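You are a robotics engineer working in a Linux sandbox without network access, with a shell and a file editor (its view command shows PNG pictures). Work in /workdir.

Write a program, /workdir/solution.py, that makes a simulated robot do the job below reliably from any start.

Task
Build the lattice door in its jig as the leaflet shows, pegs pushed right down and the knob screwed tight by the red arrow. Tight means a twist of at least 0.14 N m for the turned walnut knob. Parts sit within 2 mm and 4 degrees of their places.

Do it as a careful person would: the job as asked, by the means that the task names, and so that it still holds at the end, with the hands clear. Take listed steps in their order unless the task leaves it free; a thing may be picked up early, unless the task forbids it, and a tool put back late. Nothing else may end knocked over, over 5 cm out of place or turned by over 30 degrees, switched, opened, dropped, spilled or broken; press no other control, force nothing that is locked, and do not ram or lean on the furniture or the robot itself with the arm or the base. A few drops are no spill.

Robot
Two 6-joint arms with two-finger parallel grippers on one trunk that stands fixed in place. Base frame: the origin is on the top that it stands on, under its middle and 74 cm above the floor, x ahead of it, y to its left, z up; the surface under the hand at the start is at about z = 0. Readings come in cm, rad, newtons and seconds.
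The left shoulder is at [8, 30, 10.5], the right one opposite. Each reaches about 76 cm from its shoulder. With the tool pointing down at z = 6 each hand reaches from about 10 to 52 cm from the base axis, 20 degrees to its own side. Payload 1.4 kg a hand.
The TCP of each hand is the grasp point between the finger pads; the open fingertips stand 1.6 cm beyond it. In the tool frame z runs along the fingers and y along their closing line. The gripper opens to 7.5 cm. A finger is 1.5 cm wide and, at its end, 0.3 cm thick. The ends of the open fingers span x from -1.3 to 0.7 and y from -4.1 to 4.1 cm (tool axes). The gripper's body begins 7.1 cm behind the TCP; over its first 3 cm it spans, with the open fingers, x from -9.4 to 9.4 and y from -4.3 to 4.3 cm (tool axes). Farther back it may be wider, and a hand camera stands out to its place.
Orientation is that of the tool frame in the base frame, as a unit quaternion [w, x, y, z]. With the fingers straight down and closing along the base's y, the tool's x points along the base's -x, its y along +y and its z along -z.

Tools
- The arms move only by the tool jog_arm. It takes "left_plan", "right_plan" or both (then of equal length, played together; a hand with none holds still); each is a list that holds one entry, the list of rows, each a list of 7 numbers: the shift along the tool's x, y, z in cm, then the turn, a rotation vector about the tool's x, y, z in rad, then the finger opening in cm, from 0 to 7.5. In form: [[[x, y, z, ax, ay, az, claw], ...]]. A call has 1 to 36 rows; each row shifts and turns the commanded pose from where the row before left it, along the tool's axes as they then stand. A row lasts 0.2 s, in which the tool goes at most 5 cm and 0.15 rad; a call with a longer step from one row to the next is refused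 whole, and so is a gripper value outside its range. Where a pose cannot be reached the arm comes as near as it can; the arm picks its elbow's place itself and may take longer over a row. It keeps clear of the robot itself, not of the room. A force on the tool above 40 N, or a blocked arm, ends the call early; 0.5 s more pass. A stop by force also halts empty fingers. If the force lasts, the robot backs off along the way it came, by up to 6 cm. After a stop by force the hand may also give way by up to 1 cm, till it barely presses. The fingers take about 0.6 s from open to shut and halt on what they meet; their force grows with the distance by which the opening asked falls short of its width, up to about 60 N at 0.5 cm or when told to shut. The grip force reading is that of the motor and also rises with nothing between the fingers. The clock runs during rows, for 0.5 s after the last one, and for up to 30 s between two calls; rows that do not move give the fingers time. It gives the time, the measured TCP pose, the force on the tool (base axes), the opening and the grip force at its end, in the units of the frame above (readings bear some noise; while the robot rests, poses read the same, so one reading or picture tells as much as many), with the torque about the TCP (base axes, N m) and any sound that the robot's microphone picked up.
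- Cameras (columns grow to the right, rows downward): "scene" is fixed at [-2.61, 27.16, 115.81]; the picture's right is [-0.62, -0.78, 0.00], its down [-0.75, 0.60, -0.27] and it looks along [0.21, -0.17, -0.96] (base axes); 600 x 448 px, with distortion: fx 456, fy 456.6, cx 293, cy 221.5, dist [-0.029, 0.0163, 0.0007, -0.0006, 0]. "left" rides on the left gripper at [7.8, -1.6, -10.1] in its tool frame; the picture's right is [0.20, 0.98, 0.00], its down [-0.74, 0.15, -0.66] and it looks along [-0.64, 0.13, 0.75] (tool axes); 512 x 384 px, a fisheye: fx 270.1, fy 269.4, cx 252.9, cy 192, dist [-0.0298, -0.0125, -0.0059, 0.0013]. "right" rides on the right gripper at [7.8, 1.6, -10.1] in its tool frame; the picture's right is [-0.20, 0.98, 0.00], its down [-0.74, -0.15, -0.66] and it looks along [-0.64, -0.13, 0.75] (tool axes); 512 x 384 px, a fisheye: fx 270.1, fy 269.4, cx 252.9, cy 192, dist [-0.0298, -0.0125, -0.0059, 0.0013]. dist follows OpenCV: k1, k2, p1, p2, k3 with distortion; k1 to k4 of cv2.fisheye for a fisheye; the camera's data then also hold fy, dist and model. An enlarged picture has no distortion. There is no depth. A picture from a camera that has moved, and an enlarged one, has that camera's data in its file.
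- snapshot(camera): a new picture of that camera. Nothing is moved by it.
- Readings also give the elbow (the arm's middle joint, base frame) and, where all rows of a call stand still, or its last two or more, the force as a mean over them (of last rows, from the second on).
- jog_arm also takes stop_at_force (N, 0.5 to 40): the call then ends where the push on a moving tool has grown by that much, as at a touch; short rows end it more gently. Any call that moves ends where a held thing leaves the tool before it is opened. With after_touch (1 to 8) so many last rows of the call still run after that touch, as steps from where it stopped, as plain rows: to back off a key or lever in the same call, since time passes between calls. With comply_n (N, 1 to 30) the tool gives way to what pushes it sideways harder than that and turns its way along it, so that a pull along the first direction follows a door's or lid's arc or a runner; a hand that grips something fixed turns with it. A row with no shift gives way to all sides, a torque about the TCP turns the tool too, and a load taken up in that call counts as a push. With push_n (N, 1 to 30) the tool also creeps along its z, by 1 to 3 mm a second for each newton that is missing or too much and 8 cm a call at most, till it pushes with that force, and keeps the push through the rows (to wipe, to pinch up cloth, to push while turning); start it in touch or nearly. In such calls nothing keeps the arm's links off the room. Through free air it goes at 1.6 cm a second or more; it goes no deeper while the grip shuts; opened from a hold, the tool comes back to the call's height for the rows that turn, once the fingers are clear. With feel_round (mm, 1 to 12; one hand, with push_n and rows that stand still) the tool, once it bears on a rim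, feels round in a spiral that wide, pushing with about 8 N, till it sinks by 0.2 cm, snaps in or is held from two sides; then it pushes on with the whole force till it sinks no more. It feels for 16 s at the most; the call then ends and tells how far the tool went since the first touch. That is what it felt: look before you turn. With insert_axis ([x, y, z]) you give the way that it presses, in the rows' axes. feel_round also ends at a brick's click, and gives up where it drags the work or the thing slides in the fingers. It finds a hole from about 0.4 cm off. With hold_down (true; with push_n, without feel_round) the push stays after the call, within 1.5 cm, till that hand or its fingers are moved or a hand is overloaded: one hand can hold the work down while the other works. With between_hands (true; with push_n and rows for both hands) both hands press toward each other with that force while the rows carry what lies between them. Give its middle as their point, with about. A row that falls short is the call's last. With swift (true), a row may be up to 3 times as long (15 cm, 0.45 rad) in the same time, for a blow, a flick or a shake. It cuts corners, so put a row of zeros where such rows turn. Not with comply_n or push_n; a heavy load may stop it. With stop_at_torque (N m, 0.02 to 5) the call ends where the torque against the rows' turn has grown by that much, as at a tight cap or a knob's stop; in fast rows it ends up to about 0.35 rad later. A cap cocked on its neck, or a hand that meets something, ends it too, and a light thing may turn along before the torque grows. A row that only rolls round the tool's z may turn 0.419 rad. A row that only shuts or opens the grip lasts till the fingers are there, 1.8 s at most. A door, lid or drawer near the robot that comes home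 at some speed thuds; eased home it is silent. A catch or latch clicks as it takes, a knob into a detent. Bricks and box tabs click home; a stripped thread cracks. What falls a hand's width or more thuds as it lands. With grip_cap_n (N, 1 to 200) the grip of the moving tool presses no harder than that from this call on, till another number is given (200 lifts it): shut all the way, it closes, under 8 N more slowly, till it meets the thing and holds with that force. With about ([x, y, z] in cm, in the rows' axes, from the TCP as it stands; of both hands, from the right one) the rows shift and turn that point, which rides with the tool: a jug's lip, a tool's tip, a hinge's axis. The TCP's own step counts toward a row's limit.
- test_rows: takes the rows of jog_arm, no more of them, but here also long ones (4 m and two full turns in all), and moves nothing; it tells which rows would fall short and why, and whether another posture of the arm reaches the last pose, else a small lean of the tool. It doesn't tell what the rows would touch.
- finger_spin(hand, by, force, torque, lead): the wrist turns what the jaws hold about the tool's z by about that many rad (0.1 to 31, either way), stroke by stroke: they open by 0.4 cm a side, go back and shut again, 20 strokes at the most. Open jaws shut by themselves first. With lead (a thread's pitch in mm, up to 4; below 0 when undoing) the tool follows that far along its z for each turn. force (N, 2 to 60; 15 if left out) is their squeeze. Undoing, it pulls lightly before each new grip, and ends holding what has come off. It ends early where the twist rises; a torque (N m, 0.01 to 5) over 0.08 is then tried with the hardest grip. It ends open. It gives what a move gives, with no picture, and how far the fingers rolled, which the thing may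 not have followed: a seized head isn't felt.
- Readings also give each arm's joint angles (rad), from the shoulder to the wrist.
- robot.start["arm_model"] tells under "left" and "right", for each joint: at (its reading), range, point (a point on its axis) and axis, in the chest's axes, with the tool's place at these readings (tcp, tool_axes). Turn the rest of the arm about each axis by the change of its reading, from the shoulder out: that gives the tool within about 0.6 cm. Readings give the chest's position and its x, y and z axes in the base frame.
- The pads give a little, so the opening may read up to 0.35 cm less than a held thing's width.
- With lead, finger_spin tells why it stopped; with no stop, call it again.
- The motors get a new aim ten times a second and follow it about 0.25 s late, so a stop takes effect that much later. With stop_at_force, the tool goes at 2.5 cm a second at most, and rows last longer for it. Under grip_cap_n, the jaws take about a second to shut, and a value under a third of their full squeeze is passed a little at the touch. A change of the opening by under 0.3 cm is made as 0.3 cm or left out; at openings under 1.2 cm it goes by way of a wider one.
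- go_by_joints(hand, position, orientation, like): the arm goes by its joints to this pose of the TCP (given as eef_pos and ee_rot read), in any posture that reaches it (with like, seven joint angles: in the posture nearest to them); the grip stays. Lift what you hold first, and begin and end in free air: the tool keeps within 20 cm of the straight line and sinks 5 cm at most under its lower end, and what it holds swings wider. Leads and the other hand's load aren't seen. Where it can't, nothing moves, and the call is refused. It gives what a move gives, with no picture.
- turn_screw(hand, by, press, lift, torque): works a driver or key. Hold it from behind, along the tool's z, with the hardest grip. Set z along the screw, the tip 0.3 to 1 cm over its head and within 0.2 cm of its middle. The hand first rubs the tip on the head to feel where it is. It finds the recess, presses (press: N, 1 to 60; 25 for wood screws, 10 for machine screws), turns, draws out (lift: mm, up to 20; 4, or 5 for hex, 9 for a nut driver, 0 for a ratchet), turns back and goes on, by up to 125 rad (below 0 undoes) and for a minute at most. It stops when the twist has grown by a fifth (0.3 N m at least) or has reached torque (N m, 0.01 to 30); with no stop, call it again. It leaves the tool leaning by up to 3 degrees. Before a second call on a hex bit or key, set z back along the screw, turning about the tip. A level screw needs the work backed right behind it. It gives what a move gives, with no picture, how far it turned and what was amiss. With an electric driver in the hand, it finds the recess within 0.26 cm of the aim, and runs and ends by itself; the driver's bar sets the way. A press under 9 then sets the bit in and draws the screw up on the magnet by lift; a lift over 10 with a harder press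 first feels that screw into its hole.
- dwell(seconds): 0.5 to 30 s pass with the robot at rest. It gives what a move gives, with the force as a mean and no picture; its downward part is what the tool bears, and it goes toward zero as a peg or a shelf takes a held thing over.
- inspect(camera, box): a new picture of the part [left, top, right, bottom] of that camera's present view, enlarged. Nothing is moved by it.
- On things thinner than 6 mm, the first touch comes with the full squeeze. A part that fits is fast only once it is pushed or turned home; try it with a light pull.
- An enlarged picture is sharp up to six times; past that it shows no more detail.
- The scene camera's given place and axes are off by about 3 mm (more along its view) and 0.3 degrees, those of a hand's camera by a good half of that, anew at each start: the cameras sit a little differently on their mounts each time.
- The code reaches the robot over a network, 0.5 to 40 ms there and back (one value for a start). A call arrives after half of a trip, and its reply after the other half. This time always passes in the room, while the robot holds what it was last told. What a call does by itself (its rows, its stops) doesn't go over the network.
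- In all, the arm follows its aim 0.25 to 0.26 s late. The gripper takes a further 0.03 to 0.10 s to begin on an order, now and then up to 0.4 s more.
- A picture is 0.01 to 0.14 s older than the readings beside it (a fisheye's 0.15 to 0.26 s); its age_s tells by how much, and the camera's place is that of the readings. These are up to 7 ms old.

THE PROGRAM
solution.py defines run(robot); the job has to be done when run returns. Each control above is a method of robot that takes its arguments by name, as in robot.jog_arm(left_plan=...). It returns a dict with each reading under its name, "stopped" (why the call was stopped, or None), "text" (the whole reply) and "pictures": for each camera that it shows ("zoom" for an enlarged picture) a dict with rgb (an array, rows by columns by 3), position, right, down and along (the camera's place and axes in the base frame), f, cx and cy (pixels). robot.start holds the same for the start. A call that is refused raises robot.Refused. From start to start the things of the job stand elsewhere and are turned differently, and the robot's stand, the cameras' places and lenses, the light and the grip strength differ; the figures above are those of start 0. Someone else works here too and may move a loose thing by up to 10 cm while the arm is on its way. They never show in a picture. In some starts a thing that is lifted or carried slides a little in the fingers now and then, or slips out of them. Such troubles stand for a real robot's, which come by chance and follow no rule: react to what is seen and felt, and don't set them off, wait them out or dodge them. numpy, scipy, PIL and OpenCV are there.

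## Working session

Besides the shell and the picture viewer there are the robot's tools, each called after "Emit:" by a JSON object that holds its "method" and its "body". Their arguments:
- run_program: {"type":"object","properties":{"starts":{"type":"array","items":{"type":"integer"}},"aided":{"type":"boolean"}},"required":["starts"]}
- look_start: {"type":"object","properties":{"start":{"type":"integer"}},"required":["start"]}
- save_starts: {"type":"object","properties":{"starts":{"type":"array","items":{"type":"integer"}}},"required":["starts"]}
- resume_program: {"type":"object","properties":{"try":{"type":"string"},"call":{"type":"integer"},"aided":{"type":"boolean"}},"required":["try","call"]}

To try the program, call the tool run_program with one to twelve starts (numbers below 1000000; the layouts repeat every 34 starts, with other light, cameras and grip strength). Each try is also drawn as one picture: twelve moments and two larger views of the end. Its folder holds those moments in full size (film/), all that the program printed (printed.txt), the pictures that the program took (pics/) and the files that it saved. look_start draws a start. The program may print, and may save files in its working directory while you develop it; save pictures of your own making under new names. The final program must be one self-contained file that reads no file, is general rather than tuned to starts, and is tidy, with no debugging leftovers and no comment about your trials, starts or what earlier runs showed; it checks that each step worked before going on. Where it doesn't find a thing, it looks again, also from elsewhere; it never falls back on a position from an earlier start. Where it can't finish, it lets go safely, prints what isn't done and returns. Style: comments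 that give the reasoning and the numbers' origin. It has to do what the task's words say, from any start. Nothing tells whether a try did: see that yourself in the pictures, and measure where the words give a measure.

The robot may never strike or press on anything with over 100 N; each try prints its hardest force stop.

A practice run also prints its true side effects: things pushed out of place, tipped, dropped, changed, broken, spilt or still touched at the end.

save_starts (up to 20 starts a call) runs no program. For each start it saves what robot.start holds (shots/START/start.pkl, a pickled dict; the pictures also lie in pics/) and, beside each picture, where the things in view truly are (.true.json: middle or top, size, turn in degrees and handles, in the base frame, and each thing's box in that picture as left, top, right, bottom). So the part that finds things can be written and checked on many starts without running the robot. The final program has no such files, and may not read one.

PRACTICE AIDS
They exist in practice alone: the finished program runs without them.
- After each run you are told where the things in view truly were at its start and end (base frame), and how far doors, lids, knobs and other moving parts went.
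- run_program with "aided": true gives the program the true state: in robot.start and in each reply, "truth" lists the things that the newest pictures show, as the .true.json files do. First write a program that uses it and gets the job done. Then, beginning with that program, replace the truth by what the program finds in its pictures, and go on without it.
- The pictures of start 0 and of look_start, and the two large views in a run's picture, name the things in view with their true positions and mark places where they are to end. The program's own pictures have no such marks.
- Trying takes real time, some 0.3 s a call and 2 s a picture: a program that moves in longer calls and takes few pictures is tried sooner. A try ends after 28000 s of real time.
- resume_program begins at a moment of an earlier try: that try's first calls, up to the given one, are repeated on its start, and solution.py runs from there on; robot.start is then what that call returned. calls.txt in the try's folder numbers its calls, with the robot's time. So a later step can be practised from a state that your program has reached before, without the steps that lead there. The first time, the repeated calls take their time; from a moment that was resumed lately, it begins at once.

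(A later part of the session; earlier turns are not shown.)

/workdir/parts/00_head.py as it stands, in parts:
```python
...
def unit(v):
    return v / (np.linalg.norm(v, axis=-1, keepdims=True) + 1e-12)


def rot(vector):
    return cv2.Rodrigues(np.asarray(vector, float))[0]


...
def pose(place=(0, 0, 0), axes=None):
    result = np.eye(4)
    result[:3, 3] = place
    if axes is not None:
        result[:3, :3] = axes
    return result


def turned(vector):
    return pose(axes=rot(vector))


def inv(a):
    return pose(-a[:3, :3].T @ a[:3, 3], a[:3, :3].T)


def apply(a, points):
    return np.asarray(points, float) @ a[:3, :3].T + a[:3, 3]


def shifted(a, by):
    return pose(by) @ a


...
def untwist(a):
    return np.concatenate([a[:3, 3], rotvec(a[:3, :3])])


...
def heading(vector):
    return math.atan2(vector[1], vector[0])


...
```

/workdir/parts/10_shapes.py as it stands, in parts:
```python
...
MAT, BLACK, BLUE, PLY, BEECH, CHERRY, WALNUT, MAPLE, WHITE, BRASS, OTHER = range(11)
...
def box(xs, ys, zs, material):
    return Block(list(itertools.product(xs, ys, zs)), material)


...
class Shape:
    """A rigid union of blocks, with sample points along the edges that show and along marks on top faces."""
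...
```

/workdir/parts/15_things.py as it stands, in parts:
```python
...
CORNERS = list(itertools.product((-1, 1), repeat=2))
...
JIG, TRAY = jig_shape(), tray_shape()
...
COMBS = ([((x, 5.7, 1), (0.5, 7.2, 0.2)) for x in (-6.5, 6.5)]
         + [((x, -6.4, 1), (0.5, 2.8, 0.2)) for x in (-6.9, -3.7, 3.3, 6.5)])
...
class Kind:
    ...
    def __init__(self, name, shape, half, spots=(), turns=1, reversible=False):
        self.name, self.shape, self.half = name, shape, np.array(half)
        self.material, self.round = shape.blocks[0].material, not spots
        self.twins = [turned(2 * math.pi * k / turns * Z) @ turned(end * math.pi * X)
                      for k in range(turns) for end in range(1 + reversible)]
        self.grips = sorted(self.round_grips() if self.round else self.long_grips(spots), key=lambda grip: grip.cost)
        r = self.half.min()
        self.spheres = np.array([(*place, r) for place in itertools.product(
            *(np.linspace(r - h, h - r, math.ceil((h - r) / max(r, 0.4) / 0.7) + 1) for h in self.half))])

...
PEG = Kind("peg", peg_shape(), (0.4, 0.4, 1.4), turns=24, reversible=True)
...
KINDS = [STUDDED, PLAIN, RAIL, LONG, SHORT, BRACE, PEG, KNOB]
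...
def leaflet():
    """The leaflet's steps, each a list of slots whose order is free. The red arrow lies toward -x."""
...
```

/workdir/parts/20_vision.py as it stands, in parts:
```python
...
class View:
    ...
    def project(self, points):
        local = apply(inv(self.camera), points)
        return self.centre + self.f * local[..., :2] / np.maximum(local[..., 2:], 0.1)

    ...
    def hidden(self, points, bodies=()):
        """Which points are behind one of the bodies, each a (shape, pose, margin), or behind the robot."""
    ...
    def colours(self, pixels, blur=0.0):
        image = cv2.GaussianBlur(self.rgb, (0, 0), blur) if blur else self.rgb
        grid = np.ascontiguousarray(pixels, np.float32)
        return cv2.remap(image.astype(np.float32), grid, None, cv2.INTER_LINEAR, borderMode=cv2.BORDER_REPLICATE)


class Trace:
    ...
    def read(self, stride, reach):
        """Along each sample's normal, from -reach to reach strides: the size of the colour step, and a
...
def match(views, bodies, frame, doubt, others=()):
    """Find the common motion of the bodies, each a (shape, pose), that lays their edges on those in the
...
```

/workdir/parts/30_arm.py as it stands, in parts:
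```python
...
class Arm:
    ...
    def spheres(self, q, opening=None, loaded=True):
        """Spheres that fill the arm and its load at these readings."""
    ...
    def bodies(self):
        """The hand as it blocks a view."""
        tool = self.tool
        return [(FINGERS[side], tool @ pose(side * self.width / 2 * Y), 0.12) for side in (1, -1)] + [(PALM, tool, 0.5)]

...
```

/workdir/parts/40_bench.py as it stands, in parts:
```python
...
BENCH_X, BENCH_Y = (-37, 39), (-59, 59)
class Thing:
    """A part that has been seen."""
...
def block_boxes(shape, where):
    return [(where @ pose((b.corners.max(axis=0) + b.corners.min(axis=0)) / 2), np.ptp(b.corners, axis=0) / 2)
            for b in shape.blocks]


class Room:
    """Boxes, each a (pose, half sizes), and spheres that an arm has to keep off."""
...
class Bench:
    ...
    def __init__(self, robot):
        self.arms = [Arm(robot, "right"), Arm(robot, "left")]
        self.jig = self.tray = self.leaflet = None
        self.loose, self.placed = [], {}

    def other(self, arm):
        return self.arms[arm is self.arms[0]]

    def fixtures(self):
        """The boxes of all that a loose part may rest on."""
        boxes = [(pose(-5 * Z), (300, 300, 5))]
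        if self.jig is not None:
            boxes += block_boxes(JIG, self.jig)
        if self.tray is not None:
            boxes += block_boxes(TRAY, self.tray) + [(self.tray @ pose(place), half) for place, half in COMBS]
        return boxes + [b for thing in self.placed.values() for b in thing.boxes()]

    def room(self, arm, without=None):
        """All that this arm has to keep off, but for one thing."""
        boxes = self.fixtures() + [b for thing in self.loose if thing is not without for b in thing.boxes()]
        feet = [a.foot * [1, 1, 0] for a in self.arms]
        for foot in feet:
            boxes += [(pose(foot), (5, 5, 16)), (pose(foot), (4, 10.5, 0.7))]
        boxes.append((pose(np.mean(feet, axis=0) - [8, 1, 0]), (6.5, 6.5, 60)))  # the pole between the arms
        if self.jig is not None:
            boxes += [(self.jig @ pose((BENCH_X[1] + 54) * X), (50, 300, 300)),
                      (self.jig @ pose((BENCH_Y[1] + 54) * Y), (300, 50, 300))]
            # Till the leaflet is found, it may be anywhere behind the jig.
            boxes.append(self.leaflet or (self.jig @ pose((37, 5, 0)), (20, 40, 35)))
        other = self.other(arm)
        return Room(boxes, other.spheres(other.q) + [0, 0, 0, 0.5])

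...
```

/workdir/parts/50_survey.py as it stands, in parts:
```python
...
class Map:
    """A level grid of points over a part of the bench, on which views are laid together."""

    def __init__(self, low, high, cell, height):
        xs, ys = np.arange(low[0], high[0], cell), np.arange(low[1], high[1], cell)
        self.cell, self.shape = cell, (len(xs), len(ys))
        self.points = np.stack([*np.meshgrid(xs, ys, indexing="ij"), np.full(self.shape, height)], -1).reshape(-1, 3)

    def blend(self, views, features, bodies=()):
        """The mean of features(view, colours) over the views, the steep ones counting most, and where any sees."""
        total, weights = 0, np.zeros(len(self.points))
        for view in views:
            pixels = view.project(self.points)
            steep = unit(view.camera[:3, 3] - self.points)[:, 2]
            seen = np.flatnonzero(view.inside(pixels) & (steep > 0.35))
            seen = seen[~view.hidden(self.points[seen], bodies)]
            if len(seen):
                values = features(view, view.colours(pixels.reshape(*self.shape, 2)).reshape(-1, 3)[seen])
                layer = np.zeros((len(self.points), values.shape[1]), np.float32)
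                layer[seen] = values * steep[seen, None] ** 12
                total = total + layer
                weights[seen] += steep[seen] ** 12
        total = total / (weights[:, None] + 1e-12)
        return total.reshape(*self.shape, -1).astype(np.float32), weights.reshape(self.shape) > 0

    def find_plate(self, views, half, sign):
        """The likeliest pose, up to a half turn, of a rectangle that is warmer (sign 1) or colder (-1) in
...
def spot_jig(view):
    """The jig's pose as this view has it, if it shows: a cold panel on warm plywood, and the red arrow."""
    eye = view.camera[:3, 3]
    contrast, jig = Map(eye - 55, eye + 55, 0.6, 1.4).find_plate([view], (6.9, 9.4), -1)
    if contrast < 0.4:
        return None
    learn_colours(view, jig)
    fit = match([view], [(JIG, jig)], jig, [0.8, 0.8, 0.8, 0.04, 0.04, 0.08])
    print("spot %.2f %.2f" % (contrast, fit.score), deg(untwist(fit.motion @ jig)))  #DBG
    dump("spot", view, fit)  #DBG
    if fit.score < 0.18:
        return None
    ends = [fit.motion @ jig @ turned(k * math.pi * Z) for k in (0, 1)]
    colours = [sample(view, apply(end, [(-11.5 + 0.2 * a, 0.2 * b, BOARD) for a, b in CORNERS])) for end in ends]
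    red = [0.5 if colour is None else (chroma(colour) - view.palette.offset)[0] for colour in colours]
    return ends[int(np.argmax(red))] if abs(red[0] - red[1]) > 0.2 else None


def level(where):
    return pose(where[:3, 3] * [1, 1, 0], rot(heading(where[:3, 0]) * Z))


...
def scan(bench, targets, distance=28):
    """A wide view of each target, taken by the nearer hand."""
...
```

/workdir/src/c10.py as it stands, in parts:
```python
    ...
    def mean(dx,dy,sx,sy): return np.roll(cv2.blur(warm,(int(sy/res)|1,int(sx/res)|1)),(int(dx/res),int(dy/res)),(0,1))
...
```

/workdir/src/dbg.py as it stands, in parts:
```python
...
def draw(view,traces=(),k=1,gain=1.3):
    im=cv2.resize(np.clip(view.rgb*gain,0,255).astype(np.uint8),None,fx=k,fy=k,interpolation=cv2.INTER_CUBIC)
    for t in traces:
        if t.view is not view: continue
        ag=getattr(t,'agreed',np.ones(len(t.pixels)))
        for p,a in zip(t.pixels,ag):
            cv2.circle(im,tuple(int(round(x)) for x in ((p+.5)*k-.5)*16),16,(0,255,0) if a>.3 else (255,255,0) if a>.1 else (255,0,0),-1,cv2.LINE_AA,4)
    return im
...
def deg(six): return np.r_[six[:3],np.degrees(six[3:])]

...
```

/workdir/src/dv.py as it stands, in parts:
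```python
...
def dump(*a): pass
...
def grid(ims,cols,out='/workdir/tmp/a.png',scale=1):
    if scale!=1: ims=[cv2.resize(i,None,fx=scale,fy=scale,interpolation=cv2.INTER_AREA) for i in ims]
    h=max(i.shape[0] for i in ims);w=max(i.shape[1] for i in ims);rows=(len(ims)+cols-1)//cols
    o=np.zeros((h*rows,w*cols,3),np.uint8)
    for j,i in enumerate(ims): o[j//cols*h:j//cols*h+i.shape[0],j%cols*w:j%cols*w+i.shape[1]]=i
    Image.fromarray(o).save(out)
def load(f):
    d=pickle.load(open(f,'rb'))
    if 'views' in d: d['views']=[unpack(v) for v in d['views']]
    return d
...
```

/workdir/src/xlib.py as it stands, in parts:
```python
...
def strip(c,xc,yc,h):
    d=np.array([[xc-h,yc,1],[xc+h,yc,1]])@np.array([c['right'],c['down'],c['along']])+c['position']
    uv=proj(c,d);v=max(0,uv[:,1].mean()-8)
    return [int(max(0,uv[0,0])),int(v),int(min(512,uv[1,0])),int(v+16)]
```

Emit:
{"method": "run_program", "body": {"starts": [15,9,22,29], "aided": true}}

```text
start 15: the program ran to its end; ended at 118 s after 67 calls; force stops 0; side effects: none; picture: runs/012_start15/film.png
truly, at the start (base frame, cm): studded cherry stile middle [28.3, 41.7, 1.2], turned -1.0 degrees; cherry door rail middle [38.0, 52.8, 0.8], turned -179.0 degrees; plain cherry stile middle [23.8, 47.0, 0.8], turned -4.0 degrees; cherry door rail middle [41.5, 66.2, 0.8], turned -159.0 degrees; long lattice bar middle [53.1, -4.3, 0.6], turned 75.0 degrees; long lattice bar middle [33.5, -0.5, 1.5], turned 0.0 degrees; short lattice bar middle [33.0, -14.5, 1.5], turned -114.0 degrees; short lattice bar middle [37.7, 5.0, 1.2], turned 11.0 degrees; short lattice bar middle [48.1, -29.0, 1.1], turned -63.0 degrees; pointed walnut brace middle [11.7, 14.5, 0.6], turned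 149.0 degrees; walnut peg middle [14.2, -28.4, 1.4], turned -65.0 degrees; pointed walnut brace middle [16.7, -17.5, 0.6], turned -162.0 degrees; walnut peg middle [40.1, -25.0, 1.4], turned 69.0 degrees; pointed walnut brace middle [45.6, -10.6, 0.8], turned -49.0 degrees; walnut peg middle [39.1, -21.5, 2.3], turned -90.0 degrees; pointed walnut brace middle [36.9, -32.8, 0.6], turned 124.0 degrees
truly, at the end (base frame, cm): studded cherry stile middle [28.3, 41.7, 1.2], turned -1.0 degrees; cherry door rail middle [38.0, 52.8, 0.8], turned -179.0 degrees; plain cherry stile middle [23.8, 47.0, 0.8], turned -4.0 degrees; cherry door rail middle [41.5, 66.2, 0.8], turned -159.0 degrees; long lattice bar middle [53.1, -4.3, 0.6], turned 75.0 degrees; long lattice bar middle [33.5, -0.5, 1.5], turned 0.0 degrees; short lattice bar middle [33.0, -14.5, 1.5], turned -114.0 degrees; short lattice bar middle [37.7, 5.0, 1.2], turned 11.0 degrees; short lattice bar middle [48.1, -29.0, 1.1], turned -63.0 degrees; pointed walnut brace middle [11.7, 14.5, 0.6], turned 149.0 degrees; walnut peg middle [14.2, -28.4, 1.4], turned -65.0 degrees; pointed walnut brace middle [16.7, -17.5, 0.6], turned -162.0 degrees; walnut peg middle [40.1, -25.0, 1.4], turned 69.0 degrees; pointed walnut brace middle [45.6, -10.6, 0.8], turned -49.0 degrees; walnut peg middle [39.1, -21.5, 2.3], turned -90.0 degrees; pointed walnut brace middle [36.9, -32.8, 0.6], turned 124.0 degrees
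spot 0.67 0.52 [34.252 23.027  0.116  2.294 -1.375  0.438]
spot 0.71 0.69 [34.305 23.098 -0.07   2.358 -0.817  0.92 ]
left mount 0.33 [-0.06  -0.031  0.273 -0.007  0.353  0.059]
cal left 0.66 298 [ 0.188 -0.194  0.41   1.058 -0.128  0.396]
cal left 0.63 385 [-0.184 -0.116  0.035 -0.448 -0.031 -0.111]
cal left 0.42 639 [-0.099  0.108 -0.05   0.312 -0.417  0.008]
cal left 0.45 610 [ 0.114  0.23   0.122 -0.484 -0.398  0.293]
cal left 0.61 388 [-0.148 -0.093 -0.08   0.14   0.445 -0.192]
spot 0.73 0.62 [34.726 22.016 -0.547 -0.273  2.03  -4.077]
right mount 0.27 [ 0.332 -0.148 -0.06   0.193  0.247 -0.046]
cal right 0.35 557 [-0.058  0.408  0.614 -0.289  0.457 -1.458]
cal right 0.47 397 [-0.236 -0.078  0.25  -0.453  0.272  0.217]
cal right 0.58 391 [-0.061  0.089  0.11   0.168  0.093 -0.148]
cal right 0.50 436 [ 0.299 -0.045  0.141  0.273 -0.01  -0.086]
cal right 0.43 522 [-0.249  0.014 -0.195 -0.05   0.007 -0.16 ]
32.276381492614746 3.91786215
16 57.75781965255737 6.10985219

start 9: the program ran to its end; ended at 118 s after 66 calls; force stops 0; side effects: none; picture: runs/012_start9/film.png
truly, at the start (base frame, cm): studded cherry stile middle [20.5, -0.5, 1.2], turned -3.0 degrees; cherry door rail middle [33.5, 9.1, 0.8], turned 150.0 degrees; plain cherry stile middle [35.1, 30.9, 0.8], turned 180.0 degrees; cherry door rail middle [37.3, 21.9, 0.8], turned -7.0 degrees; long lattice bar middle [22.9, -33.9, 0.6], turned -179.0 degrees; long lattice bar middle [33.5, -40.5, 1.5], turned 0.0 degrees; short lattice bar middle [57.3, -45.3, 0.6], turned -129.0 degrees; short lattice bar middle [33.5, -46.5, 1.5], turned 0.0 degrees; short lattice bar middle [33.5, -49.5, 1.5], turned 0.0 degrees; pointed walnut brace middle [57.5, -65.0, 0.6],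 turned 30.0 degrees; walnut peg middle [36.0, -71.6, 1.4], turned 146.0 degrees; pointed walnut brace middle [25.8, -67.3, 0.6], turned -174.0 degrees; walnut peg middle [34.7, -64.4, 0.4], turned 180.0 degrees; pointed walnut brace middle [14.4, -40.9, 0.6], turned -18.0 degrees; walnut peg middle [38.4, -59.7, 2.3], turned 49.0 degrees; pointed walnut brace middle [17.1, -47.1, 0.6], turned -121.0 degrees
truly, at the end (base frame, cm): studded cherry stile middle [20.5, -0.5, 1.2], turned -3.0 degrees; cherry door rail middle [33.5, 9.1, 0.8], turned 150.0 degrees; plain cherry stile middle [35.1, 30.9, 0.8], turned 180.0 degrees; cherry door rail middle [37.3, 21.9, 0.8], turned -7.0 degrees; long lattice bar middle [22.9, -33.9, 0.6], turned -179.0 degrees; long lattice bar middle [33.5, -40.5, 1.5], turned 0.0 degrees; short lattice bar middle [57.3, -45.3, 0.6], turned -129.0 degrees; short lattice bar middle [33.5, -46.5, 1.5], turned 0.0 degrees; short lattice bar middle [33.5, -49.5, 1.5], turned 0.0 degrees; pointed walnut brace middle [57.5, -65.0, 0.6], turned 30.0 degrees; walnut peg middle [36.0, -71.6, 1.4], turned 146.0 degrees; pointed walnut brace middle [25.8, -67.3, 0.6], turned -174.0 degrees; walnut peg middle [34.7, -64.4, 0.4], turned 180.0 degrees; pointed walnut brace middle [14.4, -40.9, 0.6], turned -18.0 degrees; walnut peg middle [38.4, -59.7, 2.3], turned 49.0 degrees; pointed walnut brace middle [17.1, -47.1, 0.6], turned -121.0 degrees
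spot 0.74 0.50 [ 33.389 -17.725  -0.327   1.499   2.574  -1.689]
spot 0.76 0.67 [ 33.671 -17.411  -0.061   2.013   2.782  -1.762]
right mount 0.25 [-0.05  -0.122  0.35  -0.016  0.306 -0.142]
cal right 0.55 373 [ 0.123 -0.147  0.346 -0.643  0.72  -0.615]
cal right 0.64 370 [-0.267  0.111 -0.232  0.403 -0.325 -0.25 ]
cal right 0.51 394 [-0.047 -0.124  0.    -0.071 -0.094  0.036]
cal right 0.36 664 [ 0.184 -0.019  0.005  0.335 -0.366  0.025]
cal right 0.51 408 [-0.063 -0.009 -0.029 -0.262 -0.216  0.045]
spot 0.76 0.67 [ 33.292 -18.998  -0.01   -0.913   0.663  -1.168]
left mount 0.32 [-0.061  0.179  0.1   -0.016  0.259  0.059]
cal left 0.55 557 [-0.388 -0.44   0.032 -0.411 -1.088  0.046]
cal left 0.55 402 [-0.157  0.192  0.062 -0.087  0.052  0.331]
cal left 0.37 602 [-0.069  0.035  0.235  0.01  -0.227  0.488]
cal left 0.43 522 [-0.178  0.227 -0.012 -0.034 -0.081 -0.086]
cal left 0.51 615 [ 0.017 -0.08   0.185 -0.356  0.081  0.036]
29.962644577026367 3.49028952
16 57.16406321525574 5.705775712

start 22: the program ran to its end; ended at 116 s after 69 calls; force stops 0; side effects: none; picture: runs/012_start22/film.png
truly, at the start (base frame, cm): studded cherry stile middle [30.6, 42.6, 1.2], turned 3.0 degrees; cherry door rail middle [17.9, 67.7, 0.8], turned -20.0 degrees; plain cherry stile middle [22.8, 49.2, 0.8], turned -2.0 degrees; cherry door rail middle [44.6, 60.0, 0.8], turned -14.0 degrees; long lattice bar middle [41.9, 5.3, 0.3], turned 2.0 degrees; long lattice bar middle [33.5, -0.5, 1.5], turned 0.0 degrees; short lattice bar middle [33.5, -3.5, 1.5], turned 0.0 degrees; short lattice bar middle [62.7, -19.1, 0.6], turned -59.0 degrees; short lattice bar middle [52.1, -18.1, 0.6], turned 93.0 degrees; pointed walnut brace middle [29.3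, -29.1, 0.6], turned -32.0 degrees; walnut peg middle [20.4, -19.4, 0.4], turned 90.0 degrees; pointed walnut brace middle [40.2, -30.5, 0.6], turned -160.0 degrees; walnut peg middle [44.0, -25.2, 1.4], turned -114.0 degrees; pointed walnut brace middle [57.5, -4.4, 0.6], turned -156.0 degrees; walnut peg middle [38.1, -13.9, 2.3], turned -160.0 degrees; walnut peg middle [41.9, -18.7, 1.3], turned -167.0 degrees
truly, at the end (base frame, cm): studded cherry stile middle [30.6, 42.6, 1.2], turned 3.0 degrees; cherry door rail middle [17.9, 67.7, 0.8], turned -20.0 degrees; plain cherry stile middle [22.8, 49.2, 0.8], turned -2.0 degrees; cherry door rail middle [44.6, 60.0, 0.8], turned -14.0 degrees; long lattice bar middle [41.9, 5.3, 0.3], turned 2.0 degrees; long lattice bar middle [33.5, -0.5, 1.5], turned 0.0 degrees; short lattice bar middle [33.5, -3.5, 1.5], turned 0.0 degrees; short lattice bar middle [62.7, -19.1, 0.6], turned -59.0 degrees; short lattice bar middle [52.1, -18.1, 0.6], turned 93.0 degrees; pointed walnut brace middle [29.3, -29.1, 0.6], turned -32.0 degrees; walnut peg middle [20.4, -19.4, 0.4], turned 90.0 degrees; pointed walnut brace middle [40.2, -30.5, 0.6], turned -160.0 degrees; walnut peg middle [44.0, -25.2, 1.4], turned -114.0 degrees; pointed walnut brace middle [57.5, -4.4, 0.6], turned -156.0 degrees; walnut peg middle [38.1, -13.9, 2.3], turned -160.0 degrees; pointed walnut brace middle [14.3, -1.1, 0.6], turned -4.0 degrees
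spot 0.80 0.52 [32.855 21.967 -1.292  0.448  3.599 -0.805]
spot 0.79 0.69 [32.967 21.941 -1.219  0.399  3.586 -0.944]
left mount 0.31 [ 0.154  0.078  0.113 -0.136  0.339  0.046]
cal left 0.51 361 [-0.239 -0.157  0.128  0.009 -0.462  0.204]
cal left 0.64 386 [-0.329  0.039 -0.288 -0.451 -0.301  0.116]
cal left 0.42 652 [-0.065  0.151  0.071 -0.138 -0.506  0.14 ]
cal left 0.55 407 [ 0.185  0.071 -0.041 -0.022  0.109 -0.229]
cal left 0.63 374 [ 0.045  0.033  0.002 -0.092 -0.082  0.196]
spot 0.42 0.70 [34.214 24.084  2.299  4.454 -0.424 -2.039]
right mount 0.22 [ 0.2    0.121  0.129  0.032  0.2   -0.077]
cal right 0.42 546 [ 0.213 -0.175  0.918  0.024  0.927 -1.158]
cal right 0.72 446 [-0.45  -0.032  0.243 -0.253  0.202  0.172]
cal right 0.47 499 [-0.155 -0.135 -0.265  0.07   0.203 -0.158]
cal right 0.52 409 [-0.08  -0.075  0.118  0.13  -0.463  0.144]
cal right 0.60 567 [0.076 0.192 0.076 0.395 0.475 0.033]
32.14431810379028 4.201476045
16 58.40474343299866 6.457404615

start 29: the program ran to its end; ended at 126 s after 68 calls; force stops 0; side effects: none; picture: runs/012_start29/film.png
truly, at the start (base frame, cm): studded cherry stile middle [27.2, 36.0, 1.2], turned -3.0 degrees; cherry door rail middle [28.3, 49.1, 0.8], turned -176.0 degrees; plain cherry stile middle [28.9, 42.8, 0.8], turned -6.0 degrees; cherry door rail middle [25.9, 64.7, 0.8], turned -12.0 degrees; long lattice bar middle [5.2, -10.5, 0.6], turned -156.0 degrees; long lattice bar middle [28.5, -5.5, 1.5], turned 0.0 degrees; short lattice bar middle [28.5, -8.5, 1.5], turned 0.0 degrees; short lattice bar middle [44.0, -35.2, 0.6], turned -153.0 degrees; short lattice bar middle [56.0, -17.5, 0.6], turned -178.0 degrees; pointed walnut brace middle [42.4, -4.1, 0.6], turned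 -101.0 degrees; walnut peg middle [30.7, -30.1, 1.4], turned 28.0 degrees; pointed walnut brace middle [28.4, -17.1, 1.5], turned 128.0 degrees; walnut peg middle [30.8, -26.5, 2.3], turned -90.0 degrees; pointed walnut brace middle [22.4, 1.1, 0.6], turned -168.0 degrees; walnut peg middle [34.1, -26.5, 2.3], turned -90.0 degrees; pointed walnut brace middle [41.2, -14.7, 0.7], turned -127.0 degrees
truly, at the end (base frame, cm): studded cherry stile middle [27.2, 36.0, 1.2], turned -3.0 degrees; cherry door rail middle [28.3, 49.1, 0.8], turned -176.0 degrees; plain cherry stile middle [28.9, 42.8, 0.8], turned -6.0 degrees; cherry door rail middle [25.9, 64.7, 0.8], turned -12.0 degrees; long lattice bar middle [5.2, -10.5, 0.6], turned -156.0 degrees; long lattice bar middle [28.5, -5.5, 1.5], turned 0.0 degrees; short lattice bar middle [28.5, -8.5, 1.5], turned 0.0 degrees; short lattice bar middle [44.0, -35.2, 0.6], turned -153.0 degrees; pointed walnut brace middle [42.4, -4.1, 0.6], turned -101.0 degrees; walnut peg middle [30.7, -30.1, 1.4], turned 28.0 degrees; pointed walnut brace middle [28.4, -17.1, 1.5], turned 128.0 degrees; walnut peg middle [30.8, -26.5, 2.3], turned -90.0 degrees; pointed walnut brace middle [22.4, 1.1, 0.6], turned -168.0 degrees; walnut peg middle [34.1, -26.5, 2.3], turned -90.0 degrees; pointed walnut brace middle [41.2, -14.7, 0.7], turned -127.0 degrees; walnut peg middle [47.7, -25.7, 1.4], turned 90.0 degrees
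spot 0.67 0.48 [28.741 16.616  0.157  0.257 -1.338 -2.312]
spot 0.76 0.67 [29.182 16.708 -0.166 -0.103 -1.903 -2.356]
left mount 0.29 [0.003 0.014 0.094 0.045 0.231 0.034]
cal left 0.63 367 [-0.329 -0.72   0.214  0.255  0.572  0.214]
cal left 0.45 447 [ 0.343  0.059 -0.086  0.537 -0.504 -0.004]
cal left 0.66 331 [-0.359  0.084  0.003 -0.553  0.017 -0.231]
cal left 0.48 380 [-0.221  0.362 -0.051 -0.108 -0.308  0.31 ]
cal left 0.69 335 [ 0.055 -0.123 -0.06   0.34   0.361 -0.107]
spot 0.80 0.70 [28.85  15.925 -1.471 -2.355  1.081  0.884]
right mount 0.25 [ 0.085  0.019  0.069  0.05   0.144 -0.163]
cal right 0.65 534 [-0.168 -0.049  0.37  -0.561 -0.305  0.488]
cal right 0.45 542 [ 0.197 -0.033  0.306 -0.128 -0.117 -0.698]
cal right 0.67 342 [ 0.17   0.134 -0.094 -0.052 -0.126 -0.145]
cal right 0.49 526 [-0.3   -0.005 -0.127  0.25  -0.238 -0.24 ]
cal right 0.57 409 [-0.075 -0.098 -0.091  0.262 -0.164 -0.192]
33.526408195495605 3.91303672
16 60.453571796417236 6.125281872
```

```bash
cd /workdir && cat >> src/dbg.py <<'E'
_log=[None]
def log(*a):
    if _log[0] is None: _log[0]=open('log.txt','w');_log.append(time.time())
    print('%4d'%(time.time()-_log[1]),*a,file=_log[0],flush=True)
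E
sed -i '/#DBG/s/print(/log(/' parts/*.py; echo 'def log(*a): print(*a)' >> src/dv.py
cat > src/t2.py <<'E'
exec(open('/workdir/src/dv.py').read())
ims=[]
for f in sys.argv[1:]:
    d=load(f);V=d['views'];J=d['jig']
    m=Map((-42,-68),(44,68),.18,.6);m.points=apply(J,m.points)
    rgb,seen=m.blend(V,lambda v,c:c)
    ims.append(np.clip(rgb*1.4,0,255).astype(np.uint8)[::-1,::-1])
grid(ims,2,'/workdir/tmp/b.png')
E
python3 src/t2.py runs/012_*/scan.pkl
```

```text
(no output)
```

View /workdir/tmp/b.png

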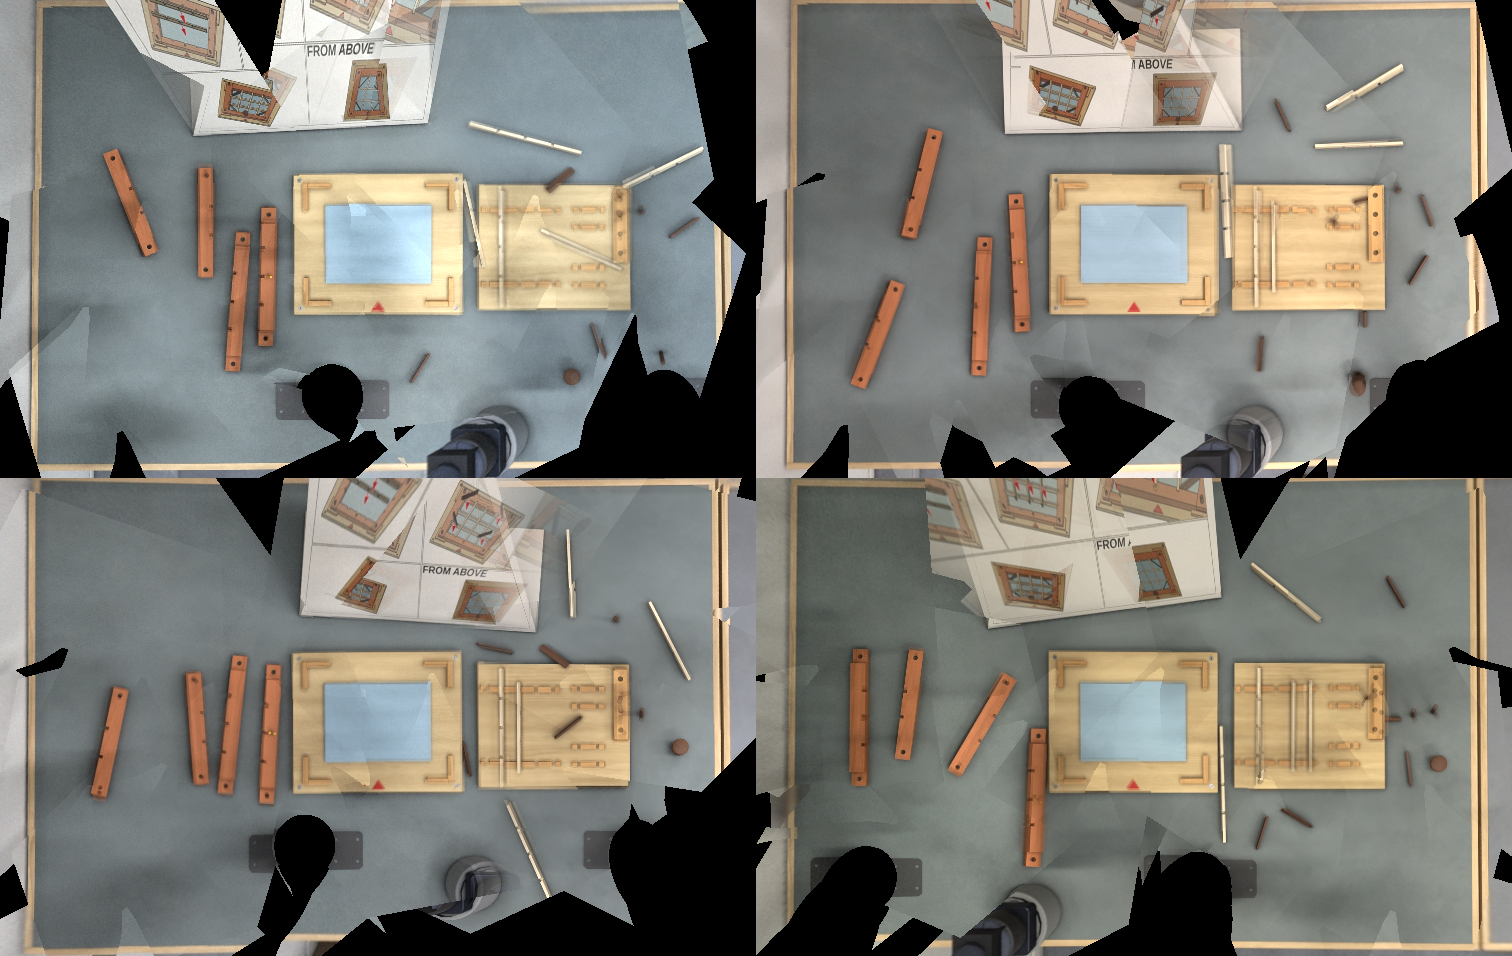

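```bash
cd /workdir && cat > src/t3.py <<'E'
exec(open('/workdir/src/dv.py').read())
# leaflet geometry
d=load('runs/011_start0/scan.pkl');V=d['views'];J=d['jig']
def board(d): return [Shape([box((0,.1),(-d[0]/2,d[0]/2),(0,d[1]),WHITE)],spacing=1)]
m=Map((0,-68),(44,68),.2,.0);m.points=apply(J,m.points)
ims=[]
for f,ids in(('runs/011_start0/scan.pkl',(7,8,12)),):
    d=load(f);V=d['views']
    for lean in (.2,.3,.4,.5,.6):
        T=pose((57.0,27.3,0),rot(-.06*Z)@rot(lean*Y))
        ft=match([V[i] for i in ids],[(board([42.4,30])[0],T)],T,[.5,.5,.05,.003,.06,.03])
        print(lean,ft.score,deg(untwist(ft.motion@T)))
        if lean==.4: ims=[draw(V[i],ft.traces) for i in ids]
grid(ims,3)
E
python3 src/t3.py
```

```text
0.2 0.6909413201147981 [57.408 27.232  0.095  1.322 29.91  -3.113]
0.3 0.6935283621768582 [57.409 27.24   0.08   1.342 29.833 -3.154]
0.4 0.6910850405363621 [57.406 27.25   0.067  1.358 29.796 -3.219]
0.5 0.6890191337726632 [57.41  27.25   0.06   1.37  29.772 -3.213]
0.6 0.6901269428328523 [57.411 27.252  0.054  1.377 29.748 -3.225]
```

```bash
cd /workdir && python3 - <<'E'
p='/workdir/parts/50_survey.py';s=open(p).read()
s=s.replace('''    """A level grid of points over a part of the bench, on which views are laid together."""

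    def __init__(self, low, high, cell, height):
''','''    """A grid of points over a part of the bench, on which views are laid together."""

    def __init__(self, frame, low, high, cell, height):
''')
s=s.replace('''        self.points = np.stack([*np.meshgrid(xs, ys, indexing="ij"), np.full(self.shape, height)], -1).reshape(-1, 3)
''','''        grid = np.stack([*np.meshgrid(xs, ys, indexing="ij"), np.full(self.shape, height)], axis=-1)
        self.points = apply(frame, grid.reshape(-1, 3))
''')
s=s.replace('''        total, weights = 0, np.zeros(len(self.points))
        for view in views:
            pixels = view.project(self.points)
            steep = unit(view.camera[:3, 3] - self.points)[:, 2]
            seen = np.flatnonzero(view.inside(pixels) & (steep > 0.35))
            seen = seen[~view.hidden(self.points[seen], bodies)]
            if len(seen):
                values = features(view, view.colours(pixels.reshape(*self.shape, 2)).reshape(-1, 3)[seen])
                layer = np.zeros((len(self.points), values.shape[1]), np.float32)
                layer[seen] = values * steep[seen, None] ** 12
                total = total + layer
                weights[seen] += steep[seen] ** 12
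        total = total / (weights[:, None] + 1e-12)
        return total.reshape(*self.shape, -1).astype(np.float32), weights.reshape(self.shape) > 0
''','''        total, best = None, np.full(len(self.points), 0.35)
        for view in views:
            pixels = view.project(self.points)
            steep = unit(view.camera[:3, 3] - self.points)[:, 2]
            seen = np.flatnonzero(view.inside(pixels) & (steep > best))
            seen = seen[~view.hidden(self.points[seen], bodies)]
            values = features(view, view.colours(pixels.reshape(*self.shape, 2)).reshape(-1, 3)[seen])
            total = np.zeros((len(best), values.shape[1]), np.float32) if total is None else total
            total[seen], best[seen] = values, steep[seen]
        return total.reshape(*self.shape, -1), best.reshape(self.shape) > 0.35
''')
s=s.replace('"""The mean of features(view, colours) over the views, the steep ones counting most, and where any sees."""','"""features(view, colours) at each point, from the steepest view that sees it, and where any does."""')
s=s.replace("Map(eye - 55, eye + 55, 0.6, 1.4)","Map(np.eye(4), eye - 55, eye + 55, 0.6, 1.4)")
s+='''def bench_map(bench, cell, middle=(0, 0, 0), radius=200):
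    """A map of the bench's top within a square about a point."""
    middle, (low, high) = apply(inv(bench.jig), middle)[:2], np.transpose([BENCH_X, BENCH_Y])
    return Map(bench.jig, np.clip(middle - radius, low, high - 5), np.clip(middle + radius, low + 5, high), cell, 0.6)


def best_views(views, points, bodies=()):
    """The views in order of how fully, how steeply and from how near they show these points."""
    def merit(view):
        shown = view.inside(view.project(points), 4) & ~view.hidden(points, bodies)
        sight = view.camera[:3, 3] - points.mean(axis=0)
        return shown.mean() ** 3 * unit(sight)[2] / np.linalg.norm(sight)
    return sorted(views, key=merit, reverse=True)


def find_tray(bench, views):
    chart = bench_map(bench, 0.6)
    for view in views:
        view.blockers.append((JIG, bench.jig, 0.3))
    _, tray = chart.find_plate(views, TRAY.high[:2], 1)
    for view in views:
        view.blockers.pop()
    if tray is not None:
        view = best_views(views, apply(tray, [(a * 11, b * 13, 1) for a, b in CORNERS] + [Z]))[0]
        ends = [tray @ turned(k * math.pi * Z) for k in (0, 1)]
        fits = [match([view], [(TRAY, end)], end, [0.6, 0.6, 0.1, 0.005, 0.005, 0.06]) for end in ends]
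        fit, end = max(zip(fits, ends), key=lambda pair: pair[0].score)
        log("tray", [round(f.score, 2) for f in fits], deg(untwist(inv(bench.jig) @ fit.motion @ end)))  #DBG
        if fit.score > 0.15:
            bench.tray = level(fit.motion @ end)


def find_leaflet(bench, views):
    """The leaflet is the one large pale patch. Its foot is the straight stretch of the patch's near edge."""
    chart = bench_map(bench, 0.4)
    chart.points[:, 2] = 0
    pale, _ = chart.blend(views, lambda view, rgb: view.palette.shares(rgb)[:, [WHITE, MAPLE]].sum(axis=1, keepdims=True))
    patch = cv2.morphologyEx((cv2.blur(pale[..., 0], (3, 3)) > 0.6).astype(np.uint8), cv2.MORPH_OPEN, np.ones((5, 5)))
    patch[:int(-BENCH_X[0] / chart.cell)] = 0
    columns = np.flatnonzero(patch.any(axis=0))
    edge = chart.points.reshape(*chart.shape, 3)[patch.argmax(axis=0)[columns], columns]
    foot = edge[:0]
    for a, b in zip(edge, edge[40:]):
        on_line = edge[np.abs(np.cross(edge - a, unit(b - a))[:, 2]) < 0.5]
        foot = max(foot, on_line, key=len)
    if len(foot) * chart.cell > 25:
        # It is an A3 sheet that leans back by 30 degrees; the box also takes in the fold behind it.
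        middle, axes = (foot[0] + foot[-1]) / 2, rot((heading(foot[-1] - foot[0]) - math.pi / 2) * Z)
        half = max(21.5, np.linalg.norm(foot[-1] - foot[0]) / 2, 43 - np.linalg.norm(foot[-1] - foot[0]) / 2)
        bench.leaflet = (pose(middle, axes @ rot(0.52 * Y)) @ pose((7.7, 0, 15)), (8, half, 16))
        log("leaflet", apply(inv(bench.jig), middle), half)  #DBG


def strongest_strip(points, width):
    """Among scattered points, the straight unbroken strip of this width that holds the most. Returns its
    middle, heading and length, and which points are in it."""
    angles = np.arange(120) * math.pi / 120
    across = (points[:, :2] - points[:, :2].mean(axis=0)) @ np.array([-np.sin(angles), np.cos(angles)])
    bins = np.round((across - across.min()) / 0.1).astype(int)
    counts = np.array([np.bincount(column, minlength=bins.max() + 1) for column in bins.T], np.float32)
    counts = cv2.blur(cv2.blur(counts, (int(width / 0.1) | 1, 1), borderType=cv2.BORDER_CONSTANT), (5, 1))
    angle, offset = np.unravel_index(counts.argmax(), counts.shape)
    inside = np.abs(bins[:, angle] - offset) * 0.1 <= width / 2 + 0.1
    along = points @ [math.cos(angles[angle]), math.sin(angles[angle]), 0]
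    ordered = np.sort(along[inside])
    run = max(np.split(ordered, np.flatnonzero(np.diff(ordered) > 1.5) + 1), key=len)
    inside &= (along >= run[0]) & (along <= run[-1])
    middle = points[inside].mean(axis=0)
    middle += ((run[0] + run[-1]) / 2 - along[inside].mean()) * rot(angles[angle] * Z)[:, 0]
    return middle, angles[angle], run[-1] - run[0] + 0.2, inside


def rest_on(ground, middle, yaw, half):
    """The pose of a box of these half sizes that lies along a heading over a point: like any straight thing,
    it rests on the highest line between two points of the ground to either side of its middle."""
    axes = rot(yaw * Z)
    spots = np.linspace(-half[0], half[0], 2 * math.ceil(half[0] / 0.4) + 2) * 0.93
    heights = ground.heights(middle + np.outer(spots, axes[:, 0]))
    near, far = np.split(np.array([spots, heights]), 2, axis=1)
    slopes = (far[1] - near[1][:, None]) / (far[0] - near[0][:, None])
    levels = near[1][:, None] - slopes * near[0][:, None] - 1e-3 * np.abs(slopes)
    slope = slopes.flat[levels.argmax()] * (half[0] > 2)
    return pose((*middle[:2], levels.max() + half[2]), axes @ rot(-math.atan(slope) * Y))


def guesses(ground, material, middle, yaw, length):
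    """The kinds of part, with poses, that might show as this strip."""
    for kind in KINDS:
        for rest in kind.rests if kind.material == material else ():
            half = np.abs(rest[:3, :3]) @ kind.half
            # A part may show shorter where it is hidden, and longer by its height in a slanting view.
            spare = 2 * half[0] - length
            if -1 - 1.5 * half[2] < spare < 1.5 + 0.9 * half[0]:
                for shift in (0,) if spare < 1.2 else (-spare / 2, 0, spare / 2):
                    where = rest_on(ground, middle + shift * rot(yaw * Z)[:, 0], yaw, half)
                    yield kind, where @ rest
                    if kind is PEG and half[2] > 1 and where[2, 3] > 3:
                        yield kind, shifted(where, -1.2 * Z) @ rest  # sunk in a hole of the peg block


def weigh(view, kind, where, doubt, others):
    """Fit a part to a view. Returns its pose and the evidence for it: the edges that agree, less a toll on
    all that should show, and none unless the inside has the part's colour."""
    frame = pose(where[:3, 3], rot(heading(where[:3, 2] if kind.round else where[:3, 0]) * Z))
    fit = match([view], [(kind.shape, where)], frame, doubt, others)
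    where = fit.motion @ where
    core = apply(where, kind.spheres[:, :3])
    core = core[view.inside(view.project(core)) & ~view.hidden(core, others)]
    if not fit.traces or not len(core):
        return -1.0, where, fit
    trace, own = fit.traces[0], view.palette.shares(view.colours(view.project(core)[None], 0.7))[..., kind.material].mean()
    evidence = (trace.agreed - np.where(trace.outline, 0.22, 0.06)) @ trace.length / (trace.outline @ trace.length + 30)
    return (evidence * (trace.outline @ trace.length + 30) if own > 0.3 and evidence > 0.08 else -1.0), where, fit


def identify(bench, view, candidates, doubt):
    """The best of the candidates, each a (kind, pose), as a Thing; None if none fits."""
    others = bench.bodies(-0.05)
    results = [(*weigh(view, kind, where, doubt, others), kind) for kind, where in candidates]
    results.sort(key=lambda result: -result[0])
    log("  id", [(k.name[:7], int(e), round(f.score, 2)) for e, w, f, k in results[:4]], len(results))  #DBG
    if not results or results[0][0] < 0:
        return None
    _, where, fit, kind = results[0]
    dump("id", view, fit)  #DBG
    return Thing(kind, where)


def find_parts(bench, views, middle=(0, 0, 0), radius=200):
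    """Add the parts that these views show and that are not yet known. Patches that fit no part are noted."""
    chart, ground = bench_map(bench, 0.2, middle, radius), Room(bench.fixtures(combs=False))
    chart.points[:, 2] += ground.heights(chart.points)
    known = [(thing.kind.shape, thing.pose, 0.35) for thing in [*bench.placed.values(), *bench.loose]]
    if bench.leaflet:
        known.append((Shape([box(*np.outer(bench.leaflet[1], (-1, 1)), WHITE)], spacing=50), bench.leaflet[0], 0.3))
    shares, _ = chart.blend(views, lambda view, rgb: view.palette.shares(rgb)[:, [CHERRY, MAPLE, WALNUT]], known)
    for k, (material, width, least) in enumerate(((CHERRY, 2.8, 8), (MAPLE, 0.8, 1.5), (WALNUT, 0.9, 0.35))):
        mask = cv2.blur(shares[..., k], (3, 3)) > 0.5
        count, labels = cv2.connectedComponents(cv2.dilate(mask.astype(np.uint8), np.ones((5, 5))))
        for label in range(1, count):
            points = chart.points[(mask & (labels == label)).ravel()]
            while len(points) * chart.cell ** 2 > least:
                centre, yaw, length, inside = strongest_strip(points, width)
                if inside.sum() * chart.cell ** 2 < least:
                    break
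                view = best_views(views, centre + np.outer(np.linspace(-0.6, 0.6, 9) * length, rot(yaw * Z)[:, 0]))[0]
                log(material, centre, "%.0f deg, %.1f long" % (math.degrees(yaw), length))  #DBG
                thing = identify(bench, view, guesses(ground, material, centre, yaw, length),
                                 [0.6, 0.45, 0.15, 0.12, 0.02 + 0.1 / length, 0.03 + 0.3 / length])
                if thing is None:
                    bench.hints.append(centre)
                else:
                    if all(np.linalg.norm(thing.place - other.place) > 0.7 for other in bench.loose):
                        bench.loose.append(thing)
                    inside |= np.all(np.abs(apply(inv(thing.pose), points)) < thing.kind.half + 0.8, axis=1)
                points = points[~inside]


'''
open(p,'w').write(s)
p='/workdir/parts/40_bench.py';s=open(p).read()
s=s.replace("self.loose, self.placed = [], {}","self.loose, self.placed, self.hints = [], {}, []")
s=s.replace("def fixtures(self):","def fixtures(self, combs=True):")
s=s.replace("block_boxes(TRAY, self.tray) + [(self.tray @ pose(place), half) for place, half in COMBS]","block_boxes(TRAY, self.tray) + [(self.tray @ pose(place), half) for place, half in COMBS if combs]")
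s=s.replace('''    def room(self, arm''','''    def bodies(self, margin):
        """What is fixed or built in, as it blocks a view."""
        shapes = [(JIG, self.jig)] + [(thing.kind.shape, thing.pose) for thing in self.placed.values()]
        return [(shape, where, margin) for shape, where in shapes + [(TRAY, self.tray)] if where is not None]

    def room(self, arm''')
open(p,'w').write(s)
p='/workdir/parts/15_things.py';s=open(p).read()
s=s.replace('''        self.grips = sorted(''','''        # The ways it can lie along a heading.
        if self.round:
            self.rests = [turned(k * math.pi / 2 * Y) for k in range(2 if reversible else 4)]
        else:
            self.rests = [turned(end * math.pi * Z) @ turned(face * math.pi / 2 * X)
                          for end in range(3 - turns) for face in range(4)]
        self.grips = sorted(''')
open(p,'w').write(s)
E
cat > src/t4.py <<'E'
exec(open('/workdir/src/dv.py').read())
class B(Bench):
    def __init__(s,J): s.jig=J;s.tray=s.leaflet=None;s.loose=[];s.placed={};s.hints=[]
verbose='-v' in sys.argv
if not verbose: log=lambda *a:None
def face(t):
    up=t.pose[2,:3];k=np.abs(up).argmax();return ('+' if up[k]>0 else '-')+'xyz'[k]
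ims=[]
for f in [a for a in sys.argv[1:] if a!='-v']:
    d=load(f);V=d['views'];b=B(d['jig']);t0=time.time()
    find_tray(b,V);find_leaflet(b,V);t1=time.time();find_parts(b,V)
    print(f,'%.1f %.1f'%(t1-t0,time.time()-t1),'tray',b.tray is not None,'leaf',b.leaflet is not None,'hints',len(b.hints),[sum(t.kind is k for t in b.loose) for k in KINDS])
    print('  ',' '.join('%s%s(%.0f,%.0f,%.1f)'%(t.kind.name[:3],face(t),*t.place) for t in b.loose))
    m=Map(b.jig,(-42,-68),(44,68),.18,.6);rgb,seen=m.blend(V,lambda v,c:c);im=np.ascontiguousarray(np.clip(rgb*1.4,0,255).astype(np.uint8)[::-1,::-1])
    def px(P):
        L=apply(inv(b.jig),P);return np.column_stack([(68-L[:,1])/.18-1,(44-L[:,0])/.18-1]).round().astype(np.int32)
    for t in b.loose:
        P=apply(t.pose,np.array(list(itertools.product((-1,1),repeat=3)))*t.kind.half);cv2.polylines(im,[cv2.convexHull(px(P))],True,(0,255,0),1)
    for h in b.hints: cv2.circle(im,tuple(px(h[None])[0].tolist()),6,(255,0,0),1)
    ims.append(im)
grid(ims,2,'/workdir/tmp/b.png')
E
python3 src/t4.py -v runs/012_start15/scan.pkl
```

```text
tray [0.47, 0.37] [ -0.425 -31.308   0.609   0.042   0.574   0.605]
leaflet [21.4 11.6  0. ] 22.365078144078254
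5 [23.744 48.13   0.6  ] 176 deg, 25.3 long
  id [('plain s', 527, 0.88), ('studded', 521, 0.82), ('plain s', 460, 0.81), ('studded', 456, 0.76)] 16
5 [28.302 42.844  0.6  ] 178 deg, 25.1 long
  id [('studded', 557, 0.65), ('plain s', 542, 0.66), ('studded', 520, 0.64), ('plain s', 502, 0.64)] 16
5 [37.93  53.997  0.6  ] 0 deg, 19.6 long
  id [('rail', 475, 0.63), ('rail', 440, 0.62), ('studded', 367, 0.55), ('plain s', 367, 0.55)] 56
5 [41.391 67.53   0.6  ] 22 deg, 20.1 long
  id [('rail', 581, 0.77), ('rail', 531, 0.67), ('studded', 522, 0.77), ('plain s', 522, 0.77)] 56
7 [33.814  0.558  1.5  ] 0 deg, 20.6 long
  id [('long ba', 267, 0.76), ('long ba', 254, 0.78), ('long ba', 99, 0.31), ('long ba', 69, 0.35)] 4
7 [ 33.555 -13.699   1.5  ] 64 deg, 15.9 long
  id [('short b', 297, 0.93), ('long ba', 267, 0.71), ('long ba', 266, 0.68), ('long ba', 263, 0.64)] 16
7 [38.81   5.89   0.685] 12 deg, 14.9 long
  id [('short b', 322, 0.84), ('long ba', 292, 0.63), ('long ba', 287, 0.67), ('long ba', 273, 0.65)] 16
7 [ 48.347 -28.41    0.6  ] 117 deg, 16.1 long
  id [('short b', 607, 0.82), ('long ba', 595, 0.73), ('short b', 565, 0.75), ('long ba', 564, 0.76)] 16
7 [46.588 32.015  1.8  ] 88 deg, 10.0 long
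  id [('long ba', -1, 0.11), ('long ba', -1, 0.04), ('long ba', -1, 0.05), ('long ba', -1, 0.09)] 24
7 [53.417 -3.406  0.6  ] 76 deg, 20.9 long
  id [('long ba', 392, 0.65), ('long ba', 357, 0.64), ('long ba', 161, 0.36), ('long ba', 147, 0.35)] 4
6 [ 10.558 -11.998   0.6  ] 45 deg, 3.0 long
  id [('knob', 112, 0.48), ('knob', 94, 0.43), ('peg', 9, 0.23), ('brace', -1, 0.11)] 18
6 [12.015 15.179  0.6  ] 148 deg, 6.0 long
  id [('brace', 120, 0.88), ('brace', 119, 0.79), ('brace', 39, 0.35), ('brace', 36, 0.35)] 4
6 [ 14.032 -28.305   0.6  ] 9 deg, 2.3 long
  id [('peg', 35, 0.62), ('peg', 25, 0.46), ('brace', 20, 0.33), ('brace', 20, 0.36)] 18
6 [ 17.171 -16.765   0.6  ] 27 deg, 6.6 long
  id [('brace', 97, 0.58), ('brace', 95, 0.6), ('brace', -1, 0.24), ('brace', -1, 0.18)] 4
6 [ 37.684 -32.194   0.6  ] 125 deg, 6.1 long
  id [('brace', 131, 0.62), ('brace', 129, 0.66), ('brace', 38, 0.31), ('brace', 25, 0.27)] 4
6 [ 40.371 -24.464   0.6  ] 68 deg, 0.8 long
  id [('peg', 26, 0.42), ('peg', -1, 0.1), ('peg', -1, 0.24), ('peg', -1, 0.14)] 16
6 [46.111 -9.886  0.767] 130 deg, 5.9 long
  id [('brace', 76, 0.4), ('brace', 71, 0.39), ('brace', 42, 0.31), ('brace', 40, 0.32)] 4
runs/012_start15/scan.pkl 0.8 11.4 tray True leaf True hints 1 [1, 1, 2, 2, 3, 4, 2, 1]
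   pla+z(24,48,0.7) stu+z(28,43,0.6) rai+z(38,54,0.7) rai+z(41,67,0.4) lon+z(34,1,1.7) sho+z(34,-14,1.6) sho-z(38,6,1.1) sho+z(48,-28,0.7) lon+z(53,-3,0.4) kno+z(11,-12,1.5) bra+z(12,15,0.5) peg+z(15,-28,1.3) bra-z(17,-17,0.6) bra-z(38,-32,0.6) peg+z(40,-25,1.4) bra+y(46,-10,0.8)
```

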